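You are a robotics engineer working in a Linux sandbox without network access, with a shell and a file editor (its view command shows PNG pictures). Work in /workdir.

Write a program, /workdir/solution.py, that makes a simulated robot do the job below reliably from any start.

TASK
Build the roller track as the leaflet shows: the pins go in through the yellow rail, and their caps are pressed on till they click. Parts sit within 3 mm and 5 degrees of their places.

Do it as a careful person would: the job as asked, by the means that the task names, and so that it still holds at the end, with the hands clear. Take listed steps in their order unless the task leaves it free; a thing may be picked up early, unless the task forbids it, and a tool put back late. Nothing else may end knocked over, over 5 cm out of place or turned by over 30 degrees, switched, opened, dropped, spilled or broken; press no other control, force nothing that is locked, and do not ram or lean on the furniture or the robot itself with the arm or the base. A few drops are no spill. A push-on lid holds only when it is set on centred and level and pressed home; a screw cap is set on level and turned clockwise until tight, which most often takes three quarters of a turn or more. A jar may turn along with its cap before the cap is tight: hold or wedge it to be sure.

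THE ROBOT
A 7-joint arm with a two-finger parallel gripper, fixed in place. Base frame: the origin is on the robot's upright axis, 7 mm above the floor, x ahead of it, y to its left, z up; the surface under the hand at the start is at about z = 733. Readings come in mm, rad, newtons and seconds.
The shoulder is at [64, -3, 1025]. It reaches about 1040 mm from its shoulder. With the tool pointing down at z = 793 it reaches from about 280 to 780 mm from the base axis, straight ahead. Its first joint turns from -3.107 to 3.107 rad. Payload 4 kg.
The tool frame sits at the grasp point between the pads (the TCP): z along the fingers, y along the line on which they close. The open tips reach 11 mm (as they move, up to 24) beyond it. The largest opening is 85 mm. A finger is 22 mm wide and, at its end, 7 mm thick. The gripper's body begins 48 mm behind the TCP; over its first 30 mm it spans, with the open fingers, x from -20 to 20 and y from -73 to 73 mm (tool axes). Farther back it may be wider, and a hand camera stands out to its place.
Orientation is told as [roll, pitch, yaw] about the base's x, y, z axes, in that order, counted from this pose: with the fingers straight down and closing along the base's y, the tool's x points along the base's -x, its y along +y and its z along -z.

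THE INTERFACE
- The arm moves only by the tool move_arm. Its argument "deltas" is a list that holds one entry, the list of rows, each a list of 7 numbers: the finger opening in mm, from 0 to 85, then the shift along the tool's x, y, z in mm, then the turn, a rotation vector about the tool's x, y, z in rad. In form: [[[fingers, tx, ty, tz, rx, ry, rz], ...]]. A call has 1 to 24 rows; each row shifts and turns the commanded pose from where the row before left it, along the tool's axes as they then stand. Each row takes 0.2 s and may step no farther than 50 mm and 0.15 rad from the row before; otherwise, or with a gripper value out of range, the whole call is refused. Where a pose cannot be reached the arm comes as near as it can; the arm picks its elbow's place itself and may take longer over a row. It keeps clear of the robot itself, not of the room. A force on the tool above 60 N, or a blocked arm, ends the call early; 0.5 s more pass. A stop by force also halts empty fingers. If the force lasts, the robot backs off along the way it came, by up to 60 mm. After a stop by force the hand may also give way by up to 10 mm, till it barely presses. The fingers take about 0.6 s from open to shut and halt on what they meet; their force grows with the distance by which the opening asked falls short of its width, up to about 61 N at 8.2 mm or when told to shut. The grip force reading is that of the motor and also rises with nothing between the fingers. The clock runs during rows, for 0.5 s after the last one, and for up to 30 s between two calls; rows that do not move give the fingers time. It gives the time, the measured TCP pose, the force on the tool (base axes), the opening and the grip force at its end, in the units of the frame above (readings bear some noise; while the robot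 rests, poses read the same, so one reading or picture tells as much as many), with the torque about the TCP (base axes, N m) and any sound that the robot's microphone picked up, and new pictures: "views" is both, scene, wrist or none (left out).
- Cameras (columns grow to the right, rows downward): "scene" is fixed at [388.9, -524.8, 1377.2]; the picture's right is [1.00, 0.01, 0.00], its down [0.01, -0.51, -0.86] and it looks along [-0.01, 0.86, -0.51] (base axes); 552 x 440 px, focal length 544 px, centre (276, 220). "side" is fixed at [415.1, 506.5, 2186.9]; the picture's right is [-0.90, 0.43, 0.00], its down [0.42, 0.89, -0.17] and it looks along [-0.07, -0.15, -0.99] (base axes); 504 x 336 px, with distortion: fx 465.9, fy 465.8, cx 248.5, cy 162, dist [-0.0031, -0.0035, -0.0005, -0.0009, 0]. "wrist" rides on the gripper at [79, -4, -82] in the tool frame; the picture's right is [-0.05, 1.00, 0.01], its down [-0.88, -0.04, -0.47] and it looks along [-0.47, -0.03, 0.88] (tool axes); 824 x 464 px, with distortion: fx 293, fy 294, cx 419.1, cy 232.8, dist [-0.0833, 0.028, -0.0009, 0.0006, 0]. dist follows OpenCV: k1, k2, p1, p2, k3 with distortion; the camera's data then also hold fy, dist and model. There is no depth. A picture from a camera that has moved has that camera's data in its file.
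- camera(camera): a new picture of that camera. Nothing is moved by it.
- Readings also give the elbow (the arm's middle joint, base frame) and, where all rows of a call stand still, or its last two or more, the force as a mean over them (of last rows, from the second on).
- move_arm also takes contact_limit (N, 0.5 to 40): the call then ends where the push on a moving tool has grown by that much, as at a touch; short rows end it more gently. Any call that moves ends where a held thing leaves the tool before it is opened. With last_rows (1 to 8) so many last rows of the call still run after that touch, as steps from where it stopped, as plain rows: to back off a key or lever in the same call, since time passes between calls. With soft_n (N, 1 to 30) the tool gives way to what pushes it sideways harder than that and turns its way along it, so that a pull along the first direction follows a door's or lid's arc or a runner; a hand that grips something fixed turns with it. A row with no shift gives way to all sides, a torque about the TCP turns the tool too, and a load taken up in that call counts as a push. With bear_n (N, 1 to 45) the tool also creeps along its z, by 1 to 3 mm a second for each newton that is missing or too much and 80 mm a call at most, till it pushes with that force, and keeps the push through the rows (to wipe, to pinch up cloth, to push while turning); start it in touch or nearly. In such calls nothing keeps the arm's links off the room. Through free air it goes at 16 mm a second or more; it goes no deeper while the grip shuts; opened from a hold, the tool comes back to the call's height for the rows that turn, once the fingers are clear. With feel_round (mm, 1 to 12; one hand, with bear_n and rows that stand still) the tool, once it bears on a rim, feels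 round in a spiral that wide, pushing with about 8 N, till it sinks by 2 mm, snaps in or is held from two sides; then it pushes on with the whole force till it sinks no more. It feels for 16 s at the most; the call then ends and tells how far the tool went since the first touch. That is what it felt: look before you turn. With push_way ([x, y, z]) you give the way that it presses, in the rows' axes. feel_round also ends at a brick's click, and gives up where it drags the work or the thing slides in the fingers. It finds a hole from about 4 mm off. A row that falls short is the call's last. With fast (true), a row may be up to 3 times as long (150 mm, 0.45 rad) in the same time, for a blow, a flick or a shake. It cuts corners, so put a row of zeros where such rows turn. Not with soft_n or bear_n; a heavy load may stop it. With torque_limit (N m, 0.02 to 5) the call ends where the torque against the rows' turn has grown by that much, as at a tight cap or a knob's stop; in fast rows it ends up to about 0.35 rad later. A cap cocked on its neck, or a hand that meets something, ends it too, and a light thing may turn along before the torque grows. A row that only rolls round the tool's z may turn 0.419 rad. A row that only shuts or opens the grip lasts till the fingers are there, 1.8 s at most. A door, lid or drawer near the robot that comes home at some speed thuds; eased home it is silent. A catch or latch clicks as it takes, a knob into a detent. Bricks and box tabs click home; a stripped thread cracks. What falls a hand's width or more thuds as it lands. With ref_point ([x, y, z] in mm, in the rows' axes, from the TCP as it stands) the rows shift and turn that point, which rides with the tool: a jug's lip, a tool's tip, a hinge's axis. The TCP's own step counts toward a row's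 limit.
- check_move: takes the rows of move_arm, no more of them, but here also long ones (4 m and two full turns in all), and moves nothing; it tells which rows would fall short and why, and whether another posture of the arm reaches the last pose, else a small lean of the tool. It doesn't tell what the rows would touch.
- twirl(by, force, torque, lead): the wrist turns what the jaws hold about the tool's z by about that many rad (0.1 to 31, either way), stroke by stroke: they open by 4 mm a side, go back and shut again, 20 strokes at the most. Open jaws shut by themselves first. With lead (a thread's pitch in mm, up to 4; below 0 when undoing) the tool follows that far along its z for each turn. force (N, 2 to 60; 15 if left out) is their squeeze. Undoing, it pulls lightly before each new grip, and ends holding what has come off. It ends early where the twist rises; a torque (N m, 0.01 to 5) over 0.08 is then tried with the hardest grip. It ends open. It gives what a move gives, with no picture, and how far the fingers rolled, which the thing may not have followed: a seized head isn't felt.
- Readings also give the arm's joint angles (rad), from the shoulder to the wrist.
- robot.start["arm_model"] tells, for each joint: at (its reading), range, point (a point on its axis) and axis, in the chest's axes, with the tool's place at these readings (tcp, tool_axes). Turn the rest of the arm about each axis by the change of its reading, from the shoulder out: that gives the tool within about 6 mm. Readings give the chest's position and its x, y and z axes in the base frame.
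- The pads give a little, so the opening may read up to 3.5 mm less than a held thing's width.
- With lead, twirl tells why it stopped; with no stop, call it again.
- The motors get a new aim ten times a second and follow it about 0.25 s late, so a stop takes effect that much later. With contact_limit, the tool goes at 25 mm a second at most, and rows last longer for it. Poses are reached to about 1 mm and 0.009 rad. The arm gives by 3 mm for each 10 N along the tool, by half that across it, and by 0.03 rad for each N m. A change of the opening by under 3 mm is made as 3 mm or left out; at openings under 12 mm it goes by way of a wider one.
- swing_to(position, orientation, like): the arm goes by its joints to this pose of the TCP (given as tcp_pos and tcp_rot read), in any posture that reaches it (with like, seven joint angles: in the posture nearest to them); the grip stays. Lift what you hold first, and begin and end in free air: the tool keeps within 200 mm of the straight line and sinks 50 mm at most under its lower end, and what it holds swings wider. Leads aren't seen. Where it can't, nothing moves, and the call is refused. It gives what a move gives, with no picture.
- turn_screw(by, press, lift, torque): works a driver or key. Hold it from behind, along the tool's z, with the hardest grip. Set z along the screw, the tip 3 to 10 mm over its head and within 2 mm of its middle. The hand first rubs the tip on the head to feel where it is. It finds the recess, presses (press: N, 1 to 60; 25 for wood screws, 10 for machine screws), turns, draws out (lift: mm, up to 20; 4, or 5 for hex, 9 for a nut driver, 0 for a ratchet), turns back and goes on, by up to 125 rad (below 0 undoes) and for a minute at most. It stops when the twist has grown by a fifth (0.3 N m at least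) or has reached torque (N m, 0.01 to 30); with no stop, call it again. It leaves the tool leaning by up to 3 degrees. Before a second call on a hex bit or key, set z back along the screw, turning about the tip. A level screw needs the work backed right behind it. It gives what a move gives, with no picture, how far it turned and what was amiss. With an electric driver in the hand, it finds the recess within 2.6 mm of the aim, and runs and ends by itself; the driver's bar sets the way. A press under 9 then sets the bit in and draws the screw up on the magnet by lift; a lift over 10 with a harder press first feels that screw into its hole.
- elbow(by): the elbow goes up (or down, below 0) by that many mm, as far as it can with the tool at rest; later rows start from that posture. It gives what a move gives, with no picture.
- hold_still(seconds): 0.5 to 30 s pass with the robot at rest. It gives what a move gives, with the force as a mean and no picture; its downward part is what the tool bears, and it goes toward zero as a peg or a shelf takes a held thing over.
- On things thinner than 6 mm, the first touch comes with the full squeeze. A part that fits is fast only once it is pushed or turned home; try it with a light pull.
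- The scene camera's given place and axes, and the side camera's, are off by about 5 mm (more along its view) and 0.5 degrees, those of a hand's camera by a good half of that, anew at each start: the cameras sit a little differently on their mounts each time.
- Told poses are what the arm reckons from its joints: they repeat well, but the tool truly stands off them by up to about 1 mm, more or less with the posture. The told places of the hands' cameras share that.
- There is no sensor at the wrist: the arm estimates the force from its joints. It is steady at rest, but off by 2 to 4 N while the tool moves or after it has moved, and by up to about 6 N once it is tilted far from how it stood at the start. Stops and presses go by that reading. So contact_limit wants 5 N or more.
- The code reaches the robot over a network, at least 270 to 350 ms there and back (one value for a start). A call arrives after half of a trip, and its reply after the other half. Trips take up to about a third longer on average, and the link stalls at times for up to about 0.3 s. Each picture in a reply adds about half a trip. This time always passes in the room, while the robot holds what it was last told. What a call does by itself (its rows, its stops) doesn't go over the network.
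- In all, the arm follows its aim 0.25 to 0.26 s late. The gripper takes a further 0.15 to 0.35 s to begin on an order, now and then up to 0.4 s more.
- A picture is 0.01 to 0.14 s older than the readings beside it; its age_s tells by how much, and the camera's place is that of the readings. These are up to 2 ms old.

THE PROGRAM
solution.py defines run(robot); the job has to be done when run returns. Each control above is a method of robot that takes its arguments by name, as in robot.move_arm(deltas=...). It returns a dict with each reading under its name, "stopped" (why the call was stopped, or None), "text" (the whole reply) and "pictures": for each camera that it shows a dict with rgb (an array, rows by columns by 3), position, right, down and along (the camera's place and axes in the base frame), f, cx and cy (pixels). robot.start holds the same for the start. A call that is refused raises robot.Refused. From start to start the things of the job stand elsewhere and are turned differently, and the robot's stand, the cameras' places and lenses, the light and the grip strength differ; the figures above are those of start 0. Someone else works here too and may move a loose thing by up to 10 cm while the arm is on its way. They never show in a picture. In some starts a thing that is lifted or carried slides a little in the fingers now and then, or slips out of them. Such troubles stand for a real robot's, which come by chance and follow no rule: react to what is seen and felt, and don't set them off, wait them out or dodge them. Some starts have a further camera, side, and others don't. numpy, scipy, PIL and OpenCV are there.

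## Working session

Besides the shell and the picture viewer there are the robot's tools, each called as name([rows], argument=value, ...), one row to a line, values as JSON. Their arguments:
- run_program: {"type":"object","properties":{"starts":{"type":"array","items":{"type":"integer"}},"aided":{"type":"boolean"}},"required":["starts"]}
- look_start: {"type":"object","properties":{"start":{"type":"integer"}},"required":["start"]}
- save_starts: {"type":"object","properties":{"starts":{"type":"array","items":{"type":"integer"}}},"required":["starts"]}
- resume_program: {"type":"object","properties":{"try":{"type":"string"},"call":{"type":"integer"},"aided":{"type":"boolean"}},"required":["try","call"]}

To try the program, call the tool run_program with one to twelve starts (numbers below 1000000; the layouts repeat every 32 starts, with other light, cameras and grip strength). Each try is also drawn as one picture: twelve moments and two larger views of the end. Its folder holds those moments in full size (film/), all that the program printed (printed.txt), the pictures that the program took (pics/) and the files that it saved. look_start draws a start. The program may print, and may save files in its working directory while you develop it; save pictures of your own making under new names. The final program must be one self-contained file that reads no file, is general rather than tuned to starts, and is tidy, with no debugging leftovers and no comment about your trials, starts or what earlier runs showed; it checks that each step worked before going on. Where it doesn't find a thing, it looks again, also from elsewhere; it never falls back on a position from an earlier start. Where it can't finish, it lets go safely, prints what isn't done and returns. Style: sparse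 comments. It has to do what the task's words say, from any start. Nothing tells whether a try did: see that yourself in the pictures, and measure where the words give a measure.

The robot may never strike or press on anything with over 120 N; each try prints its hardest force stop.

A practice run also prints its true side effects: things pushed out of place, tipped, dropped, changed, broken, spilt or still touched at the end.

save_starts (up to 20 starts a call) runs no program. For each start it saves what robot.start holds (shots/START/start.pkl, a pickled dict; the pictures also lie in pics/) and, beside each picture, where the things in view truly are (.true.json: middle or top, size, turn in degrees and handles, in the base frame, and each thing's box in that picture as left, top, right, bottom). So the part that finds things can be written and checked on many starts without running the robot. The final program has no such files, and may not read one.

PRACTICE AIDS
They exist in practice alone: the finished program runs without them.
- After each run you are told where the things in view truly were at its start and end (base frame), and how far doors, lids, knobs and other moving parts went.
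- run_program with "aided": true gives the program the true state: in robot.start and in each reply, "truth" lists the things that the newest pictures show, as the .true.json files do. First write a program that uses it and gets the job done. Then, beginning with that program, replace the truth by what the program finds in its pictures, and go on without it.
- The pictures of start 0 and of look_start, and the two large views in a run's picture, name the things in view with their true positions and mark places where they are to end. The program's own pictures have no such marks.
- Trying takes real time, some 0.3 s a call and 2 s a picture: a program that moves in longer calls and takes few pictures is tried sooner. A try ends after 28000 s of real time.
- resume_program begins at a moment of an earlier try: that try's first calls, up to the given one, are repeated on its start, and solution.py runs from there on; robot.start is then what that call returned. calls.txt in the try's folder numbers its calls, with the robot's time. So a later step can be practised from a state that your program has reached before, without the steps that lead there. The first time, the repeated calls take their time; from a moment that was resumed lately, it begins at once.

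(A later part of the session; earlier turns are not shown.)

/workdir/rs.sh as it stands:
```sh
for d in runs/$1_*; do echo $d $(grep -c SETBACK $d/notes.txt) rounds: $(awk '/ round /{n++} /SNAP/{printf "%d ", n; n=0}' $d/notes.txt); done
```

run_program(starts=[380,381,382,383,1000,1001,1002,1003,1004,1005,1006,1007])

```text
start 380: the program ran to its end; ended at 853 s after 427 calls; force stops 0; side effects: none; picture: runs/043_start380/film.png
truly, at the start (base frame, mm): roller middle [206.0, 533.0, 770.0], turned 80.0 degrees; axle pin middle [682.0, 265.0, 763.0], turned -46.0 degrees; roller middle [216.0, 591.0, 770.0], turned 81.0 degrees; axle pin middle [717.0, 300.0, 763.0], turned -46.0 degrees; roller middle [226.0, 649.0, 770.0], turned 78.0 degrees; axle pin middle [753.0, 334.0, 763.0], turned -46.0 degrees; roller middle [236.0, 708.0, 770.0], turned 80.0 degrees; axle pin middle [788.0, 369.0, 763.0], turned -46.0 degrees; axle cap middle [292.0, 462.0, 770.0], turned 28.0 degrees; axle cap middle [330.0, 496.0, 770.0], turned 40.0 degrees; axle cap middle [368.0, 530.0, 770.0], turned 40.0 degrees; axle cap middle [406.0, 563.0, 770.0], turned 40.0 degrees
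truly, at the end (base frame, mm): roller middle [550.0, 508.0, 779.0], turned 52.0 degrees; axle pin middle [552.0, 506.0, 779.0], turned 52.0 degrees; roller middle [517.0, 466.0, 779.0], turned 52.0 degrees; axle pin middle [519.0, 465.0, 779.0], turned 52.0 degrees; roller middle [484.0, 424.0, 779.0], turned 52.0 degrees; axle pin middle [486.0, 423.0, 779.0], turned 52.0 degrees; roller middle [451.0, 382.0, 779.0], turned 52.0 degrees; axle pin middle [453.0, 381.0, 779.0], turned 52.0 degrees; axle cap middle [510.0, 540.0, 779.0], turned -129.0 degrees; axle cap middle [477.0, 498.0, 779.0], turned 52.0 degrees; axle cap middle [444.0, 456.0, 779.0], turned -129.0 degrees; axle cap middle [411.0, 414.0, 779.0], turned 52.0 degrees; cap board middle [349.0, 514.0, 750.0], turned -48.0 degrees; pin board middle [729.0, 322.0, 748.0], turned -46.0 degrees; leaflet middle [571.0, 754.0, 862.0], turned -18.0 degrees; roller board middle [221.0, 622.0, 749.0], turned -10.0 degrees
Setback: the cap did not click
The track is built: four rollers, four pins, and four caps that clicked.
calls 428 pics 97 time 852.2 cpu 33

start 381: the program ran to its end; ended at 824 s after 402 calls; force stops 0; side effects: none; picture: runs/043_start381/film.png
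truly, at the start (base frame, mm): roller middle [263.0, 478.0, 773.0], turned 38.0 degrees; axle pin middle [678.0, 121.0, 766.0], turned -96.0 degrees; roller middle [310.0, 516.0, 773.0], turned 38.0 degrees; axle pin middle [728.0, 129.0, 766.0], turned -81.0 degrees; roller middle [358.0, 553.0, 773.0], turned -142.0 degrees; axle pin middle [778.0, 136.0, 766.0], turned -81.0 degrees; roller middle [405.0, 590.0, 773.0], turned 38.0 degrees; axle pin middle [828.0, 144.0, 766.0], turned -67.0 degrees; axle cap middle [467.0, 449.0, 770.0], turned 11.0 degrees; axle cap middle [515.0, 459.0, 770.0], turned 11.0 degrees; axle cap middle [563.0, 469.0, 770.0], turned 11.0 degrees; axle cap middle [610.0, 479.0, 770.0], turned 74.0 degrees; roller board middle [334.0, 534.0, 752.0], turned -52.0 degrees
truly, at the end (base frame, mm): roller middle [669.0, 378.0, 781.0], turned 44.0 degrees; axle pin middle [671.0, 375.0, 782.0], turned 44.0 degrees; roller middle [630.0, 340.0, 781.0], turned 44.0 degrees; axle pin middle [632.0, 338.0, 782.0], turned 44.0 degrees; roller middle [591.0, 302.0, 782.0], turned 44.0 degrees; axle pin middle [593.0, 300.0, 782.0], turned 44.0 degrees; roller middle [552.0, 264.0, 781.0], turned 44.0 degrees; axle pin middle [555.0, 261.0, 782.0], turned 44.0 degrees; axle cap middle [633.0, 415.0, 782.0], turned -136.0 degrees; axle cap middle [593.0, 377.0, 782.0], turned -136.0 degrees; axle cap middle [555.0, 339.0, 782.0], turned -136.0 degrees; axle cap middle [516.0, 301.0, 782.0], turned 44.0 degrees; cap board middle [540.0, 465.0, 751.0], turned -78.0 degrees; pin board middle [751.0, 140.0, 750.0], turned -81.0 degrees; leaflet middle [829.0, 565.0, 879.0], turned -48.0 degrees; roller board middle [333.0, 534.0, 752.0],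 turned -52.0 degrees
The track is built: four rollers, four pins, and four caps that clicked.
calls 403 pics 95 time 824.0 cpu 25

start 382: the program ran to its end; ended at 771 s after 395 calls; force stops 0; side effects: none; picture: runs/043_start382/film.png
truly, at the start (base frame, mm): roller middle [158.0, 537.0, 777.0], turned 69.0 degrees; axle pin middle [648.0, 266.0, 771.0], turned -75.0 degrees; roller middle [178.0, 592.0, 777.0], turned 69.0 degrees; axle pin middle [688.0, 307.0, 770.0], turned -91.0 degrees; roller middle [199.0, 648.0, 777.0], turned 68.0 degrees; axle pin middle [736.0, 321.0, 770.0], turned -58.0 degrees; roller middle [220.0, 703.0, 777.0], turned 69.0 degrees; axle pin middle [784.0, 334.0, 770.0], turned -58.0 degrees; axle cap middle [296.0, 508.0, 775.0], turned -108.0 degrees; axle cap middle [308.0, 552.0, 775.0], turned -108.0 degrees; axle cap middle [319.0, 596.0, 776.0], turned 20.0 degrees; axle cap middle [331.0, 640.0, 775.0], turned -108.0 degrees; cap board middle [313.0, 574.0, 756.0], turned -15.0 degrees; roller board middle [189.0, 620.0, 757.0], turned -20.0 degrees
truly, at the end (base frame, mm): roller middle [503.0, 512.0, 786.0], turned 51.0 degrees; axle pin middle [506.0, 510.0, 786.0], turned 51.0 degrees; roller middle [470.0, 471.0, 786.0], turned 51.0 degrees; axle pin middle [472.0, 469.0, 786.0], turned 51.0 degrees; roller middle [436.0, 430.0, 786.0], turned 50.0 degrees; axle pin middle [438.0, 428.0, 786.0], turned 50.0 degrees; roller middle [402.0, 389.0, 786.0], turned 51.0 degrees; axle pin middle [404.0, 387.0, 786.0], turned 51.0 degrees; axle cap middle [464.0, 545.0, 786.0], turned -144.0 degrees; axle cap middle [430.0, 503.0, 786.0], turned 51.0 degrees; axle cap middle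 [396.0, 462.0, 786.0], turned -130.0 degrees; axle cap middle [362.0, 421.0, 786.0], turned -131.0 degrees; cap board middle [313.0, 573.0, 756.0], turned -15.0 degrees; roller board middle [188.0, 619.0, 757.0], turned -20.0 degrees; pin board middle [709.0, 321.0, 755.0], turned -74.0 degrees; leaflet middle [591.0, 760.0, 869.0], turned -21.0 degrees
The track is built: four rollers, four pins, and four caps that clicked.
calls 396 pics 97 time 770.4 cpu 29

start 383: the program ran to its end; ended at 825 s after 399 calls; force stops 0; side effects: none; picture: runs/043_start383/film.png
truly, at the start (base frame, mm): roller middle [674.0, 28.0, 767.0], turned -111.0 degrees; axle pin middle [301.0, 462.0, 760.0], turned -32.0 degrees; roller middle [695.0, 83.0, 767.0], turned 156.0 degrees; axle pin middle [318.0, 509.0, 760.0], turned -32.0 degrees; roller middle [717.0, 138.0, 767.0], turned 156.0 degrees; axle pin middle [335.0, 556.0, 760.0], turned -8.0 degrees; roller middle [738.0, 194.0, 767.0], turned 72.0 degrees; axle pin middle [352.0, 603.0, 760.0], turned -8.0 degrees; axle cap middle [338.0, 308.0, 767.0], turned 36.0 degrees; axle cap middle [376.0, 339.0, 767.0], turned 36.0 degrees; axle cap middle [414.0, 371.0, 767.0], turned 155.0 degrees; axle cap middle [452.0, 403.0, 767.0], turned 36.0 degrees; cap board middle [395.0, 355.0, 747.0], turned -50.0 degrees; roller board middle [706.0, 111.0, 746.0], turned -21.0 degrees
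truly, at the end (base frame, mm): roller middle [607.0, 382.0, 775.0], turned 48.0 degrees; axle pin middle [609.0, 380.0, 776.0], turned 48.0 degrees; roller middle [571.0, 342.0, 775.0], turned 48.0 degrees; axle pin middle [573.0, 340.0, 776.0], turned 48.0 degrees; roller middle [535.0, 302.0, 775.0], turned 48.0 degrees; axle pin middle [537.0, 300.0, 776.0], turned 48.0 degrees; roller middle [499.0, 262.0, 775.0], turned 48.0 degrees; axle pin middle [502.0, 260.0, 776.0], turned 48.0 degrees; axle cap middle [568.0, 416.0, 776.0], turned 48.0 degrees; axle cap middle [532.0, 376.0, 776.0], turned -132.0 degrees; axle cap middle [497.0, 336.0, 776.0], turned -132.0 degrees; axle cap middle [461.0, 296.0, 776.0], turned 55.0 degrees; cap board middle [395.0, 355.0, 747.0], turned -50.0 degrees; leaflet middle [729.0, 533.0, 856.0], turned -60.0 degrees; roller board middle [706.0, 110.0, 746.0], turned -21.0 degrees; pin board middle [319.0, 534.0, 744.0], turned -20.0 degrees
The track is built: four rollers, four pins, and four caps that clicked.
calls 400 pics 95 time 825.1 cpu 30

start 1000: the program ran to its end; ended at 815 s after 419 calls; force stops 0; side effects: none; picture: runs/043_start1000/film.png
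truly, at the start (base frame, mm): roller middle [288.0, 451.0, 767.0], turned 62.0 degrees; axle pin middle [763.0, 25.0, 760.0], turned -76.0 degrees; roller middle [318.0, 506.0, 767.0], turned -118.0 degrees; axle pin middle [774.0, 76.0, 760.0], turned -12.0 degrees; roller middle [347.0, 560.0, 767.0], turned 67.0 degrees; axle pin middle [785.0, 127.0, 760.0], turned -12.0 degrees; roller middle [377.0, 615.0, 767.0], turned -119.0 degrees; axle pin middle [796.0, 178.0, 760.0], turned -14.0 degrees; axle cap middle [404.0, 334.0, 764.0], turned -56.0 degrees; axle cap middle [425.0, 381.0, 764.0], turned -22.0 degrees; axle cap middle [445.0, 428.0, 764.0], turned -115.0 degrees; axle cap middle [466.0, 476.0, 764.0], turned -115.0 degrees; pin board middle [772.0, 103.0, 744.0], turned -12.0 degrees
truly, at the end (base frame, mm): roller middle [637.0, 366.0, 776.0], turned 48.0 degrees; axle pin middle [640.0, 364.0, 777.0], turned 48.0 degrees; roller middle [599.0, 325.0, 776.0], turned 48.0 degrees; axle pin middle [602.0, 323.0, 777.0], turned 48.0 degrees; roller middle [562.0, 283.0, 776.0], turned 48.0 degrees; axle pin middle [564.0, 281.0, 777.0], turned 48.0 degrees; roller middle [525.0, 242.0, 776.0], turned 48.0 degrees; axle pin middle [527.0, 240.0, 777.0], turned 48.0 degrees; axle cap middle [597.0, 402.0, 777.0], turned -132.0 degrees; axle cap middle [560.0, 361.0, 777.0], turned -132.0 degrees; axle cap middle [522.0, 319.0, 777.0], turned -132.0 degrees; axle cap middle [485.0, 278.0, 777.0], turned 48.0 degrees; cap board middle [433.0, 403.0, 745.0], turned -23.0 degrees; pin board middle [772.0, 104.0, 744.0], turned -12.0 degrees; leaflet middle [788.0, 531.0, 855.0], turned -29.0 degrees; roller board middle [332.0, 532.0, 746.0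], turned -28.0 degrees
Setback: the fingers did not close on the cap
The track is built: four rollers, four pins, and four caps that clicked.
calls 420 pics 99 time 814.5 cpu 28

start 1001: the program ran to its end; ended at 778 s after 390 calls; force stops 0; side effects: none; picture: runs/043_start1001/film.png
truly, at the start (base frame, mm): roller middle [729.0, 63.0, 775.0], turned -146.0 degrees; axle pin middle [389.0, 453.0, 768.0], turned -54.0 degrees; roller middle [778.0, 97.0, 775.0], turned 41.0 degrees; axle pin middle [432.0, 478.0, 768.0], turned -64.0 degrees; roller middle [827.0, 130.0, 775.0], turned -146.0 degrees; axle pin middle [474.0, 504.0, 768.0], turned -54.0 degrees; roller middle [877.0, 163.0, 775.0], turned 36.0 degrees; axle pin middle [517.0, 529.0, 768.0], turned -64.0 degrees; axle cap middle [489.0, 320.0, 772.0], turned -26.0 degrees; axle cap middle [529.0, 353.0, 772.0], turned -16.0 degrees; axle cap middle [569.0, 386.0, 772.0], turned -86.0 degrees; axle cap middle [609.0, 419.0, 772.0], turned -76.0 degrees; pin board middle [449.0, 498.0, 752.0], turned -59.0 degrees; cap board middle [549.0, 370.0, 753.0], turned -51.0 degrees
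truly, at the end (base frame, mm): roller middle [676.0, 281.0, 783.0], turned 40.0 degrees; axle pin middle [678.0, 278.0, 784.0], turned 40.0 degrees; roller middle [636.0, 246.0, 783.0], turned 40.0 degrees; axle pin middle [638.0, 243.0, 784.0], turned 40.0 degrees; roller middle [595.0, 210.0, 783.0], turned 40.0 degrees; axle pin middle [597.0, 208.0, 784.0], turned 40.0 degrees; roller middle [554.0, 176.0, 783.0], turned 40.0 degrees; axle pin middle [556.0, 173.0, 784.0], turned 40.0 degrees; axle cap middle [643.0, 320.0, 784.0], turned -140.0 degrees; axle cap middle [602.0, 285.0, 784.0], turned -140.0 degrees; axle cap middle [561.0, 250.0, 784.0], turned -140.0 degrees; axle cap middle [520.0, 215.0, 784.0], turned -140.0 degrees; cap board middle [549.0, 369.0, 753.0], turned -51.0 degrees; roller board middle [803.0, 114.0, 754.0], turned -56.0 degrees; pin board middle [448.0, 498.0, 752.0], turned -59.0 degrees; leaflet middle [916.0, 437.0, 876.0], turned -51.0 degrees
The track is built: four rollers, four pins, and four caps that clicked.
calls 391 pics 95 time 777.5 cpu 31

start 1002: the program ran to its end; ended at 792 s after 399 calls; force stops 0; side effects: none; picture: runs/043_start1002/film.png
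truly, at the start (base frame, mm): roller middle [691.0, 57.0, 779.0], turned -143.0 degrees; axle pin middle [238.0, 492.0, 773.0], turned 96.0 degrees; roller middle [643.0, 25.0, 779.0], turned 33.0 degrees; axle pin middle [193.0, 476.0, 773.0], turned 109.0 degrees; roller middle [595.0, -6.0, 779.0], turned -145.0 degrees; axle pin middle [147.0, 461.0, 773.0], turned 109.0 degrees; roller middle [547.0, -38.0, 779.0], turned 33.0 degrees; axle pin middle [98.0, 460.0, 773.0], turned -159.0 degrees; axle cap middle [297.0, 387.0, 777.0], turned -122.0 degrees; axle cap middle [322.0, 427.0, 777.0], turned -122.0 degrees; axle cap middle [347.0, 466.0, 777.0], turned -122.0 degrees; axle cap middle [372.0, 506.0, 777.0], turned -122.0 degrees; cap board middle [335.0, 447.0, 759.0], turned -32.0 degrees; pin board middle [172.0, 461.0, 757.0], turned 109.0 degrees
truly, at the end (base frame, mm): roller middle [384.0, 188.0, 787.0], turned 41.0 degrees; axle pin middle [386.0, 186.0, 788.0], turned 41.0 degrees; roller middle [424.0, 222.0, 787.0], turned 41.0 degrees; axle pin middle [426.0, 219.0, 788.0], turned 41.0 degrees; roller middle [463.0, 256.0, 787.0], turned 41.0 degrees; axle pin middle [465.0, 253.0, 788.0], turned 41.0 degrees; roller middle [502.0, 290.0, 787.0], turned 41.0 degrees; axle pin middle [504.0, 288.0, 788.0], turned 41.0 degrees; axle cap middle [470.0, 327.0, 788.0], turned -141.0 degrees; axle cap middle [431.0, 293.0, 788.0], turned 41.0 degrees; axle cap middle [391.0, 259.0, 788.0], turned 41.0 degrees; axle cap middle [352.0, 226.0, 788.0], turned 41.0 degrees; cap board middle [335.0, 447.0, 759.0], turned -32.0 degrees; roller board middle [619.0, 10.0, 759.0], turned 124.0 degrees; pin board middle [172.0, 461.0, 757.0],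 turned 109.0 degrees; leaflet middle [785.0, 368.0, 881.0], turned -46.0 degrees
The track is built: four rollers, four pins, and four caps that clicked.
calls 400 pics 95 time 791.7 cpu 23

start 1003: the program ran to its end; ended at 805 s after 396 calls; force stops 0; side effects: none; picture: runs/043_start1003/film.png
truly, at the start (base frame, mm): roller middle [205.0, 508.0, 767.0], turned -114.0 degrees; axle pin middle [582.0, 109.0, 761.0], turned -30.0 degrees; roller middle [231.0, 559.0, 767.0], turned -117.0 degrees; axle pin middle [606.0, 151.0, 761.0], turned -27.0 degrees; roller middle [257.0, 610.0, 767.0], turned -118.0 degrees; axle pin middle [630.0, 193.0, 761.0], turned -32.0 degrees; roller middle [284.0, 660.0, 767.0], turned 59.0 degrees; axle pin middle [654.0, 234.0, 761.0], turned -30.0 degrees; axle cap middle [410.0, 418.0, 767.0], turned 77.0 degrees; axle cap middle [414.0, 467.0, 767.0], turned -94.0 degrees; axle cap middle [418.0, 517.0, 767.0], turned -94.0 degrees; axle cap middle [423.0, 566.0, 767.0], turned -94.0 degrees; pin board middle [612.0, 176.0, 745.0], turned -30.0 degrees; cap board middle [415.0, 492.0, 748.0], turned -5.0 degrees
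truly, at the end (base frame, mm): roller middle [519.0, 376.0, 776.0], turned 47.0 degrees; axle pin middle [522.0, 374.0, 776.0], turned 47.0 degrees; roller middle [484.0, 339.0, 776.0], turned 47.0 degrees; axle pin middle [486.0, 337.0, 776.0], turned 47.0 degrees; roller middle [449.0, 301.0, 776.0], turned 47.0 degrees; axle pin middle [451.0, 299.0, 776.0], turned 47.0 degrees; roller middle [413.0, 263.0, 776.0], turned 47.0 degrees; axle pin middle [415.0, 261.0, 776.0], turned 47.0 degrees; axle cap middle [483.0, 410.0, 776.0], turned 48.0 degrees; axle cap middle [447.0, 373.0, 776.0], turned 47.0 degrees; axle cap middle [412.0, 335.0, 776.0], turned -133.0 degrees; axle cap middle [377.0, 297.0, 776.0], turned 47.0 degrees; cap board middle [415.0, 492.0, 748.0], turned -5.0 degrees; pin board middle [612.0, 176.0, 745.0], turned -30.0 degrees; roller board middle [244.0, 585.0, 747.0], turned -27.0 degrees; leaflet middle [630.0, 633.0, 874.0], turned -49.0 degrees
The track is built: four rollers, four pins, and four caps that clicked.
calls 397 pics 95 time 804.6 cpu 28

start 1004: the program ran to its end; ended at 817 s after 406 calls; force stops 0; side effects: none; picture: runs/043_start1004/film.png
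truly, at the start (base frame, mm): roller middle [540.0, 110.0, 770.0], turned -136.0 degrees; axle pin middle [171.0, 475.0, 764.0], turned -85.0 degrees; roller middle [584.0, 150.0, 770.0], turned -137.0 degrees; axle pin middle [204.0, 513.0, 764.0], turned -52.0 degrees; roller middle [628.0, 190.0, 770.0], turned -135.0 degrees; axle pin middle [250.0, 541.0, 764.0], turned -160.0 degrees; roller middle [672.0, 231.0, 770.0], turned -136.0 degrees; axle pin middle [270.0, 587.0, 764.0], turned 2.0 degrees; axle cap middle [300.0, 297.0, 770.0], turned -149.0 degrees; axle cap middle [325.0, 335.0, 770.0], turned -125.0 degrees; axle cap middle [350.0, 373.0, 770.0], turned -125.0 degrees; axle cap middle [375.0, 411.0, 770.0], turned 4.0 degrees; cap board middle [337.0, 354.0, 750.0], turned -33.0 degrees; pin board middle [215.0, 537.0, 748.0], turned -42.0 degrees
truly, at the end (base frame, mm): roller middle [507.0, 346.0, 779.0], turned 40.0 degrees; axle pin middle [509.0, 344.0, 780.0], turned 40.0 degrees; roller middle [466.0, 312.0, 779.0], turned 40.0 degrees; axle pin middle [468.0, 310.0, 780.0], turned 40.0 degrees; roller middle [425.0, 277.0, 779.0], turned 40.0 degrees; axle pin middle [426.0, 275.0, 780.0], turned 40.0 degrees; roller middle [383.0, 243.0, 779.0], turned 40.0 degrees; axle pin middle [385.0, 240.0, 780.0], turned 40.0 degrees; axle cap middle [474.0, 386.0, 780.0], turned -140.0 degrees; axle cap middle [432.0, 352.0, 780.0], turned 40.0 degrees; axle cap middle [391.0, 317.0, 780.0], turned 40.0 degrees; axle cap middle [350.0, 282.0, 780.0], turned 40.0 degrees; cap board middle [337.0, 353.0, 750.0], turned -33.0 degrees; roller board middle [606.0, 171.0, 750.0], turned -48.0 degrees; pin board middle [214.0, 535.0, 748.0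], turned -42.0 degrees; leaflet middle [737.0, 476.0, 879.0], turned -59.0 degrees
The track is built: four rollers, four pins, and four caps that clicked.
calls 407 pics 95 time 817.0 cpu 25

start 1005: the program ran to its end; ended at 847 s after 405 calls; force stops 0; side effects: none; picture: runs/043_start1005/film.png
truly, at the start (base frame, mm): roller middle [216.0, 523.0, 771.0], turned 132.0 degrees; axle pin middle [722.0, 128.0, 763.0], turned -27.0 degrees; roller middle [262.0, 564.0, 771.0], turned -143.0 degrees; axle pin middle [747.0, 173.0, 763.0], turned -27.0 degrees; roller middle [307.0, 605.0, 771.0], turned -133.0 degrees; axle pin middle [772.0, 218.0, 763.0], turned -31.0 degrees; roller middle [353.0, 646.0, 771.0], turned -48.0 degrees; axle pin middle [797.0, 264.0, 763.0], turned -31.0 degrees; axle cap middle [379.0, 420.0, 770.0], turned -83.0 degrees; axle cap middle [392.0, 466.0, 770.0], turned -94.0 degrees; axle cap middle [405.0, 513.0, 770.0], turned -103.0 degrees; axle cap middle [419.0, 559.0, 770.0], turned -108.0 degrees; cap board middle [398.0, 490.0, 749.0], turned -16.0 degrees; roller board middle [284.0, 584.0, 749.0], turned -48.0 degrees
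truly, at the end (base frame, mm): roller middle [561.0, 459.0, 779.0], turned 44.0 degrees; axle pin middle [563.0, 456.0, 780.0], turned 44.0 degrees; roller middle [521.0, 420.0, 779.0], turned 44.0 degrees; axle pin middle [523.0, 418.0, 780.0], turned 44.0 degrees; roller middle [481.0, 381.0, 779.0], turned 44.0 degrees; axle pin middle [483.0, 379.0, 780.0], turned 44.0 degrees; roller middle [441.0, 343.0, 779.0], turned 44.0 degrees; axle pin middle [443.0, 341.0, 780.0], turned 44.0 degrees; axle cap middle [524.0, 497.0, 780.0], turned 45.0 degrees; axle cap middle [484.0, 459.0, 780.0], turned 44.0 degrees; axle cap middle [444.0, 420.0, 780.0], turned 44.0 degrees; axle cap middle [404.0, 381.0, 780.0], turned 44.0 degrees; cap board middle [398.0, 489.0, 749.0], turned -16.0 degrees; leaflet middle [684.0, 606.0, 873.0], turned -58.0 degrees; roller board middle [284.0, 584.0, 749.0], turned -48.0 degrees; pin board middle [752.0, 199.0, 747.0], turned -29.0 degrees
The track is built: four rollers, four pins, and four caps that clicked.
calls 406 pics 97 time 846.5 cpu 46

start 1006: the program ran to its end; ended at 798 s after 399 calls; force stops 0; side effects: none; picture: runs/043_start1006/film.png
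truly, at the start (base frame, mm): roller middle [679.0, 156.0, 768.0], turned -23.0 degrees; axle pin middle [259.0, 508.0, 761.0], turned -137.0 degrees; roller middle [704.0, 210.0, 768.0], turned -115.0 degrees; axle pin middle [303.0, 530.0, 761.0], turned -138.0 degrees; roller middle [729.0, 264.0, 768.0], turned 65.0 degrees; axle pin middle [358.0, 532.0, 761.0], turned -32.0 degrees; roller middle [754.0, 317.0, 768.0], turned -115.0 degrees; axle pin middle [392.0, 576.0, 761.0], turned 10.0 degrees; axle cap middle [402.0, 437.0, 767.0], turned 128.0 degrees; axle cap middle [442.0, 468.0, 767.0], turned 129.0 degrees; axle cap middle [482.0, 499.0, 767.0], turned 153.0 degrees; axle cap middle [522.0, 531.0, 767.0], turned 127.0 degrees
truly, at the end (base frame, mm): roller middle [615.0, 374.0, 776.0], turned 42.0 degrees; axle pin middle [617.0, 372.0, 777.0], turned 42.0 degrees; roller middle [576.0, 338.0, 776.0], turned 43.0 degrees; axle pin middle [578.0, 335.0, 777.0], turned 43.0 degrees; roller middle [537.0, 302.0, 776.0], turned 43.0 degrees; axle pin middle [539.0, 299.0, 777.0], turned 43.0 degrees; roller middle [498.0, 265.0, 776.0], turned 43.0 degrees; axle pin middle [500.0, 263.0, 777.0], turned 43.0 degrees; axle cap middle [581.0, 412.0, 777.0], turned -138.0 degrees; axle cap middle [541.0, 375.0, 777.0], turned 43.0 degrees; axle cap middle [502.0, 339.0, 777.0], turned 43.0 degrees; axle cap middle [463.0, 303.0, 777.0], turned 43.0 degrees; cap board middle [461.0, 482.0, 747.0], turned -52.0 degrees; roller board middle [717.0, 238.0, 747.0], turned -25.0 degrees; pin board middle [322.0, 548.0, 745.0], turned -63.0 degrees; leaflet middle [748.0, 615.0, 868.0], turned -38.0 degrees
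The track is built: four rollers, four pins, and four caps that clicked.
calls 400 pics 95 time 797.3 cpu 40

start 1007: the program ran to its end; ended at 787 s after 399 calls; force stops 0; side effects: none; picture: runs/043_start1007/film.png
truly, at the start (base frame, mm): roller middle [647.0, 109.0, 775.0], turned 150.0 degrees; axle pin middle [175.0, 563.0, 768.0], turned -66.0 degrees; roller middle [679.0, 159.0, 775.0], turned 57.0 degrees; axle pin middle [220.0, 584.0, 768.0], turned -66.0 degrees; roller middle [711.0, 209.0, 775.0], turned -123.0 degrees; axle pin middle [265.0, 604.0, 768.0], turned -66.0 degrees; roller middle [743.0, 259.0, 775.0], turned 57.0 degrees; axle pin middle [311.0, 625.0, 768.0], turned -66.0 degrees; axle cap middle [205.0, 394.0, 773.0], turned 13.0 degrees; axle cap middle [255.0, 405.0, 773.0], turned 13.0 degrees; axle cap middle [305.0, 416.0, 773.0], turned -100.0 degrees; axle cap middle [355.0, 427.0, 773.0], turned 13.0 degrees; roller board middle [695.0, 184.0, 754.0], turned -33.0 degrees; cap board middle [280.0, 411.0, 754.0], turned -77.0 degrees; leaflet middle [644.0, 590.0, 867.0], turned -62.0 degrees
truly, at the end (base frame, mm): roller middle [507.0, 405.0, 783.0], turned 47.0 degrees; axle pin middle [509.0, 403.0, 784.0], turned 47.0 degrees; roller middle [470.0, 366.0, 783.0], turned 46.0 degrees; axle pin middle [472.0, 364.0, 784.0], turned 46.0 degrees; roller middle [433.0, 326.0, 783.0], turned 47.0 degrees; axle pin middle [436.0, 324.0, 784.0], turned 47.0 degrees; roller middle [396.0, 287.0, 783.0], turned 47.0 degrees; axle pin middle [398.0, 285.0, 784.0], turned 47.0 degrees; axle cap middle [469.0, 440.0, 784.0], turned -133.0 degrees; axle cap middle [433.0, 401.0, 784.0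], turned -134.0 degrees; axle cap middle [396.0, 362.0, 784.0], turned 47.0 degrees; axle cap middle [359.0, 323.0, 784.0], turned 47.0 degrees; cap board middle [282.0, 412.0, 754.0], turned -78.0 degrees; leaflet middle [644.0, 590.0, 867.0], turned -62.0 degrees; pin board middle [240.0, 601.0, 752.0], turned -66.0 degrees; roller board middle [696.0, 185.0, 754.0], turned -33.0 degrees
The track is built: four rollers, four pins, and four caps that clicked.
calls 400 pics 95 time 787.0 cpu 25
```

```bash
cd /workdir && bash rs.sh 043; grep -B19 -A12 SETBACK runs/043_start380/notes.txt | cut -c1-130; echo; grep -B5 -A7 SETBACK runs/043_start1000/notes.txt | cut -c1-170
```

```text
runs/043_start1000 1 rounds: 3 3 2 3
runs/043_start1001 0 rounds: 3 3 2 3
runs/043_start1002 0 rounds: 3 3 2 2
runs/043_start1003 0 rounds: 3 4 3 3
runs/043_start1004 0 rounds: 3 3 3 4
runs/043_start1005 0 rounds: 2 3 3 3
runs/043_start1006 0 rounds: 4 3 3 2
runs/043_start1007 0 rounds: 2 3 3 2
runs/043_start380 1 rounds: 4 4 3 3
runs/043_start381 0 rounds: 2 3 4 3
runs/043_start382 0 rounds: 4 3 3 2
runs/043_start383 0 rounds: 3 3 2 2
#249 pin in 98.40 () [1.7 -1.0 -2.3]
#256 pushed 0.22 [0.85 -8.2 0.89]
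#263 home pin 3 [0.24 -0.06 0.00] 0.69
#263 home roller 3 [0.04 1.0 0.00] 0.75
#263 home pin 2 [0.00 0.33 0.00] 0.81
#263 home roller 2 [-0.05 1.2 0.00] 0.75
#263 home pin 1 [0.27 0.34 0.00] 0.76
#263 home roller 1 [0.09 1.2 0.00] 0.74
#263 home pin 0 [0.03 0.31 0.00] 0.83
#263 home roller 0 [0.17 1.4 0.00] 0.74
#263 guesses cap ((0.30 [294.2 465.6]) (0.30 [332.2 499.6]) (0.31 [375.9 527.1]) (0.29 [411.4 560.4]) (0.22 [210.2 525.6]) (0.19 [
#269    id 0.25 <369,529,767.5 y132 s2 @0.60> True
#269 seen cap [294.2 465.6 769.3] (<291,464,771.3 y312 s1 @0.63> <329,497,771.1 y311 s2 @0.67> <369,529,767.5 y132 s2 @0.60>)
#271 pick cap <291,464,771.9 y132 s-1 @0.62> 0.65
#271 grasp [-48.3 0.00 -1.5] 0
#277 grip 20.40 20.93 96.10 [0.33 -0.02 -0.43] [0.02 -1.8 1.4]
#281 hold cap [-0.48 -0.17 0.02] 0.67 <497,550,802.3 y321 s1 @0.65> 20.40
#287 rests [0.46 0.03 1.2] [-5.7 0.25 9.0]
#288 level [0.84 2.1 1.0] [-2.3 3.7 6.8]
#291 SETBACK the cap did not click
#296 pushed -0.60 [0.87 -6.7 0.77]
#301 hold cap [0.00 -0.09 0.04] 0.52 <496,551,802.3 y321 s1 @0.68> 20.40
#305 rests [-0.08 0.25 1.2] [-3.3 -2.3 7.9]
#306 level [-0.21 1.0 2.2] [-3.6 -0.40 7.8]
#308 round 11.00 now [0.64 -2.2 0.29] gap 4.02 [-20.9 2.0 6.5] 20.40 
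#309 round 11.82 now [0.76 -3.9 0.76] gap 2.17 [-23.3 1.3 4.3] 20.40 
#310 round 12.64 now [0.63 -5.7 0.89] gap 0.34 [-26.0 1.3 5.5] 20.40 
#311 round 13.45 now [0.46 -6.6 0.84] gap -0.69 [-28.6 0.70 5.7] 20.40 SNAP
#315 home cap 3 [-0.22 0.30 0.00] 0.96
#322 seen cap [332.2 499.6 769.3] (<330,497,769.3 y130 s0 @0.81> <368,530,769.9 y132 s0 @0.80> <406,563,771.0 y132 s0 @0.73>)
#324 pick cap <330,497,769.7 y131 s0 @0.77> 0.77
#324 grasp [131.1 0.00 -0.30] 0

#269 guesses cap ((0.35 [401.8 338.4]) (0.35 [421.8 386.4]) (0.35 [439.8 432.4]) (0.35 [459.8 478.4]) (0.29 [430.0 371.9]))
#275 seen cap [401.8 338.4 766.8] (<405,333,762.6 y157 s1 @0.74> <425,381,763.1 y157 s1 @0.76> <446,429,762.8 y157 s0 @0.78>)
#277 pick cap <405,333,762.5 y157 s2 @0.77> 0.84
#277 grasp [-22.7 0.00 1.5] 0
#283 grip 23.20 21.87 85.00 [0.03 0.01 -0.53] [0.39 0.01 -0.85]
#285 SETBACK the fingers did not close on the cap
#292 seen cap [405.2 333.5 762.6] (<405,333,763.1 y157 s0 @0.78> <424,381,763.4 y157 s0 @0.76> <445,429,762.9 y337 s0 @0.75>)
#294 pick cap <405,334,763.4 y157 s1 @0.73> 0.75
#294 grasp [-23.2 9.0 0.56] 0
#298 grip 21.20 21.87 85.00 [-0.37 -0.26 -0.67] [-0.82 0.19 0.17]
#304 hold cap [0.10 0.39 0.25] 0.97 <583,415,801.2 y318 s1 @0.83> 21.20
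#311 rests [-0.06 -0.16 -1.3] [-0.07 2.2 0.89]
#312 level [-0.26 -0.20 -2.1] [-1.5 0.45 2.3]
```

```bash
cd /workdir && cp -r src src_v7 && python3 final.py && cp solution.py final_v2.py && sed -n '/^def sight_frame/,/^# ---/p' solution.py && sed -n '/def find_frame/,/raise Stuck/p' solution.py
```

```text
1555 lines; longest 120
def sight_frame(view, near):
    """The frame as one close view shows it, or None."""
    for guess in spot_frames(view, near, 300, 0.15):
        x, support = fit_edges(frame_model(), [view], guess.x, (10, 10, 15, 0.08, 0), 2)
        if support > 0.6 and abs(Frame(x).table - TOLD_TABLE) < 50:
            return Frame(x)
    return None


def measure_frame(views, sighted):
    """The frame, the hand camera's mount and their support: the best fit out of scattered first guesses."""
    model, fits = frame_model(), []
    slack = np.array([5, 5, 8, 0.03, 0.04, 3, 3, 3, 0.006, 0.006, 0.006])
    for scatter in [np.zeros(11), *np.random.default_rng(0).normal(size=(15, 11))]:
        x = np.r_[sighted.x, np.zeros(6)] + np.r_[np.zeros(4), (scatter * slack)[4:]]
        x, _ = fit_edges(model, views[:1], x, np.r_[6, 6, 12, 0.02, np.zeros(7)], 1)
        for _ in range(2):
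            x, support = fit_edges(model, views, x, slack, shade=rail_shade)
        fits.append((Frame(x), x[5:], support))
    return max(fits, key=lambda fit: fit[2])


# ---------------------------------------------------------------- the parts
    def find_frame(self):
        """Measures the frame from all round, and with it how the hand camera truly sits."""
        arm = self.arm
        arm.opening = 85
        for guess in self.frame_guesses():
            self.frame, self.leaflet = guess, Leaflet([], guess)
            views = [self.view_from(0, 30, 160, -90)]
            sighted = sight_frame(views[0], guess.middle)
            if not sighted:
                continue
            self.frame = sighted
            views += [self.view_from(*station) for station in (
                (0, 65, 65, -90), (0, 65, 62, -90, 25), (-50, 0, 90, 180, -10),
                (0, -30, 120, 90), (0, -65, 65, 90), (0, -65, 62, 90, 25))]
            frame, mount, support = measure_frame(views, sighted)
            if support > 0.65:
                self.frame, arm.mount, self.measured = frame, mount, True
                return
        raise Stuck("the frame cannot be found")
```

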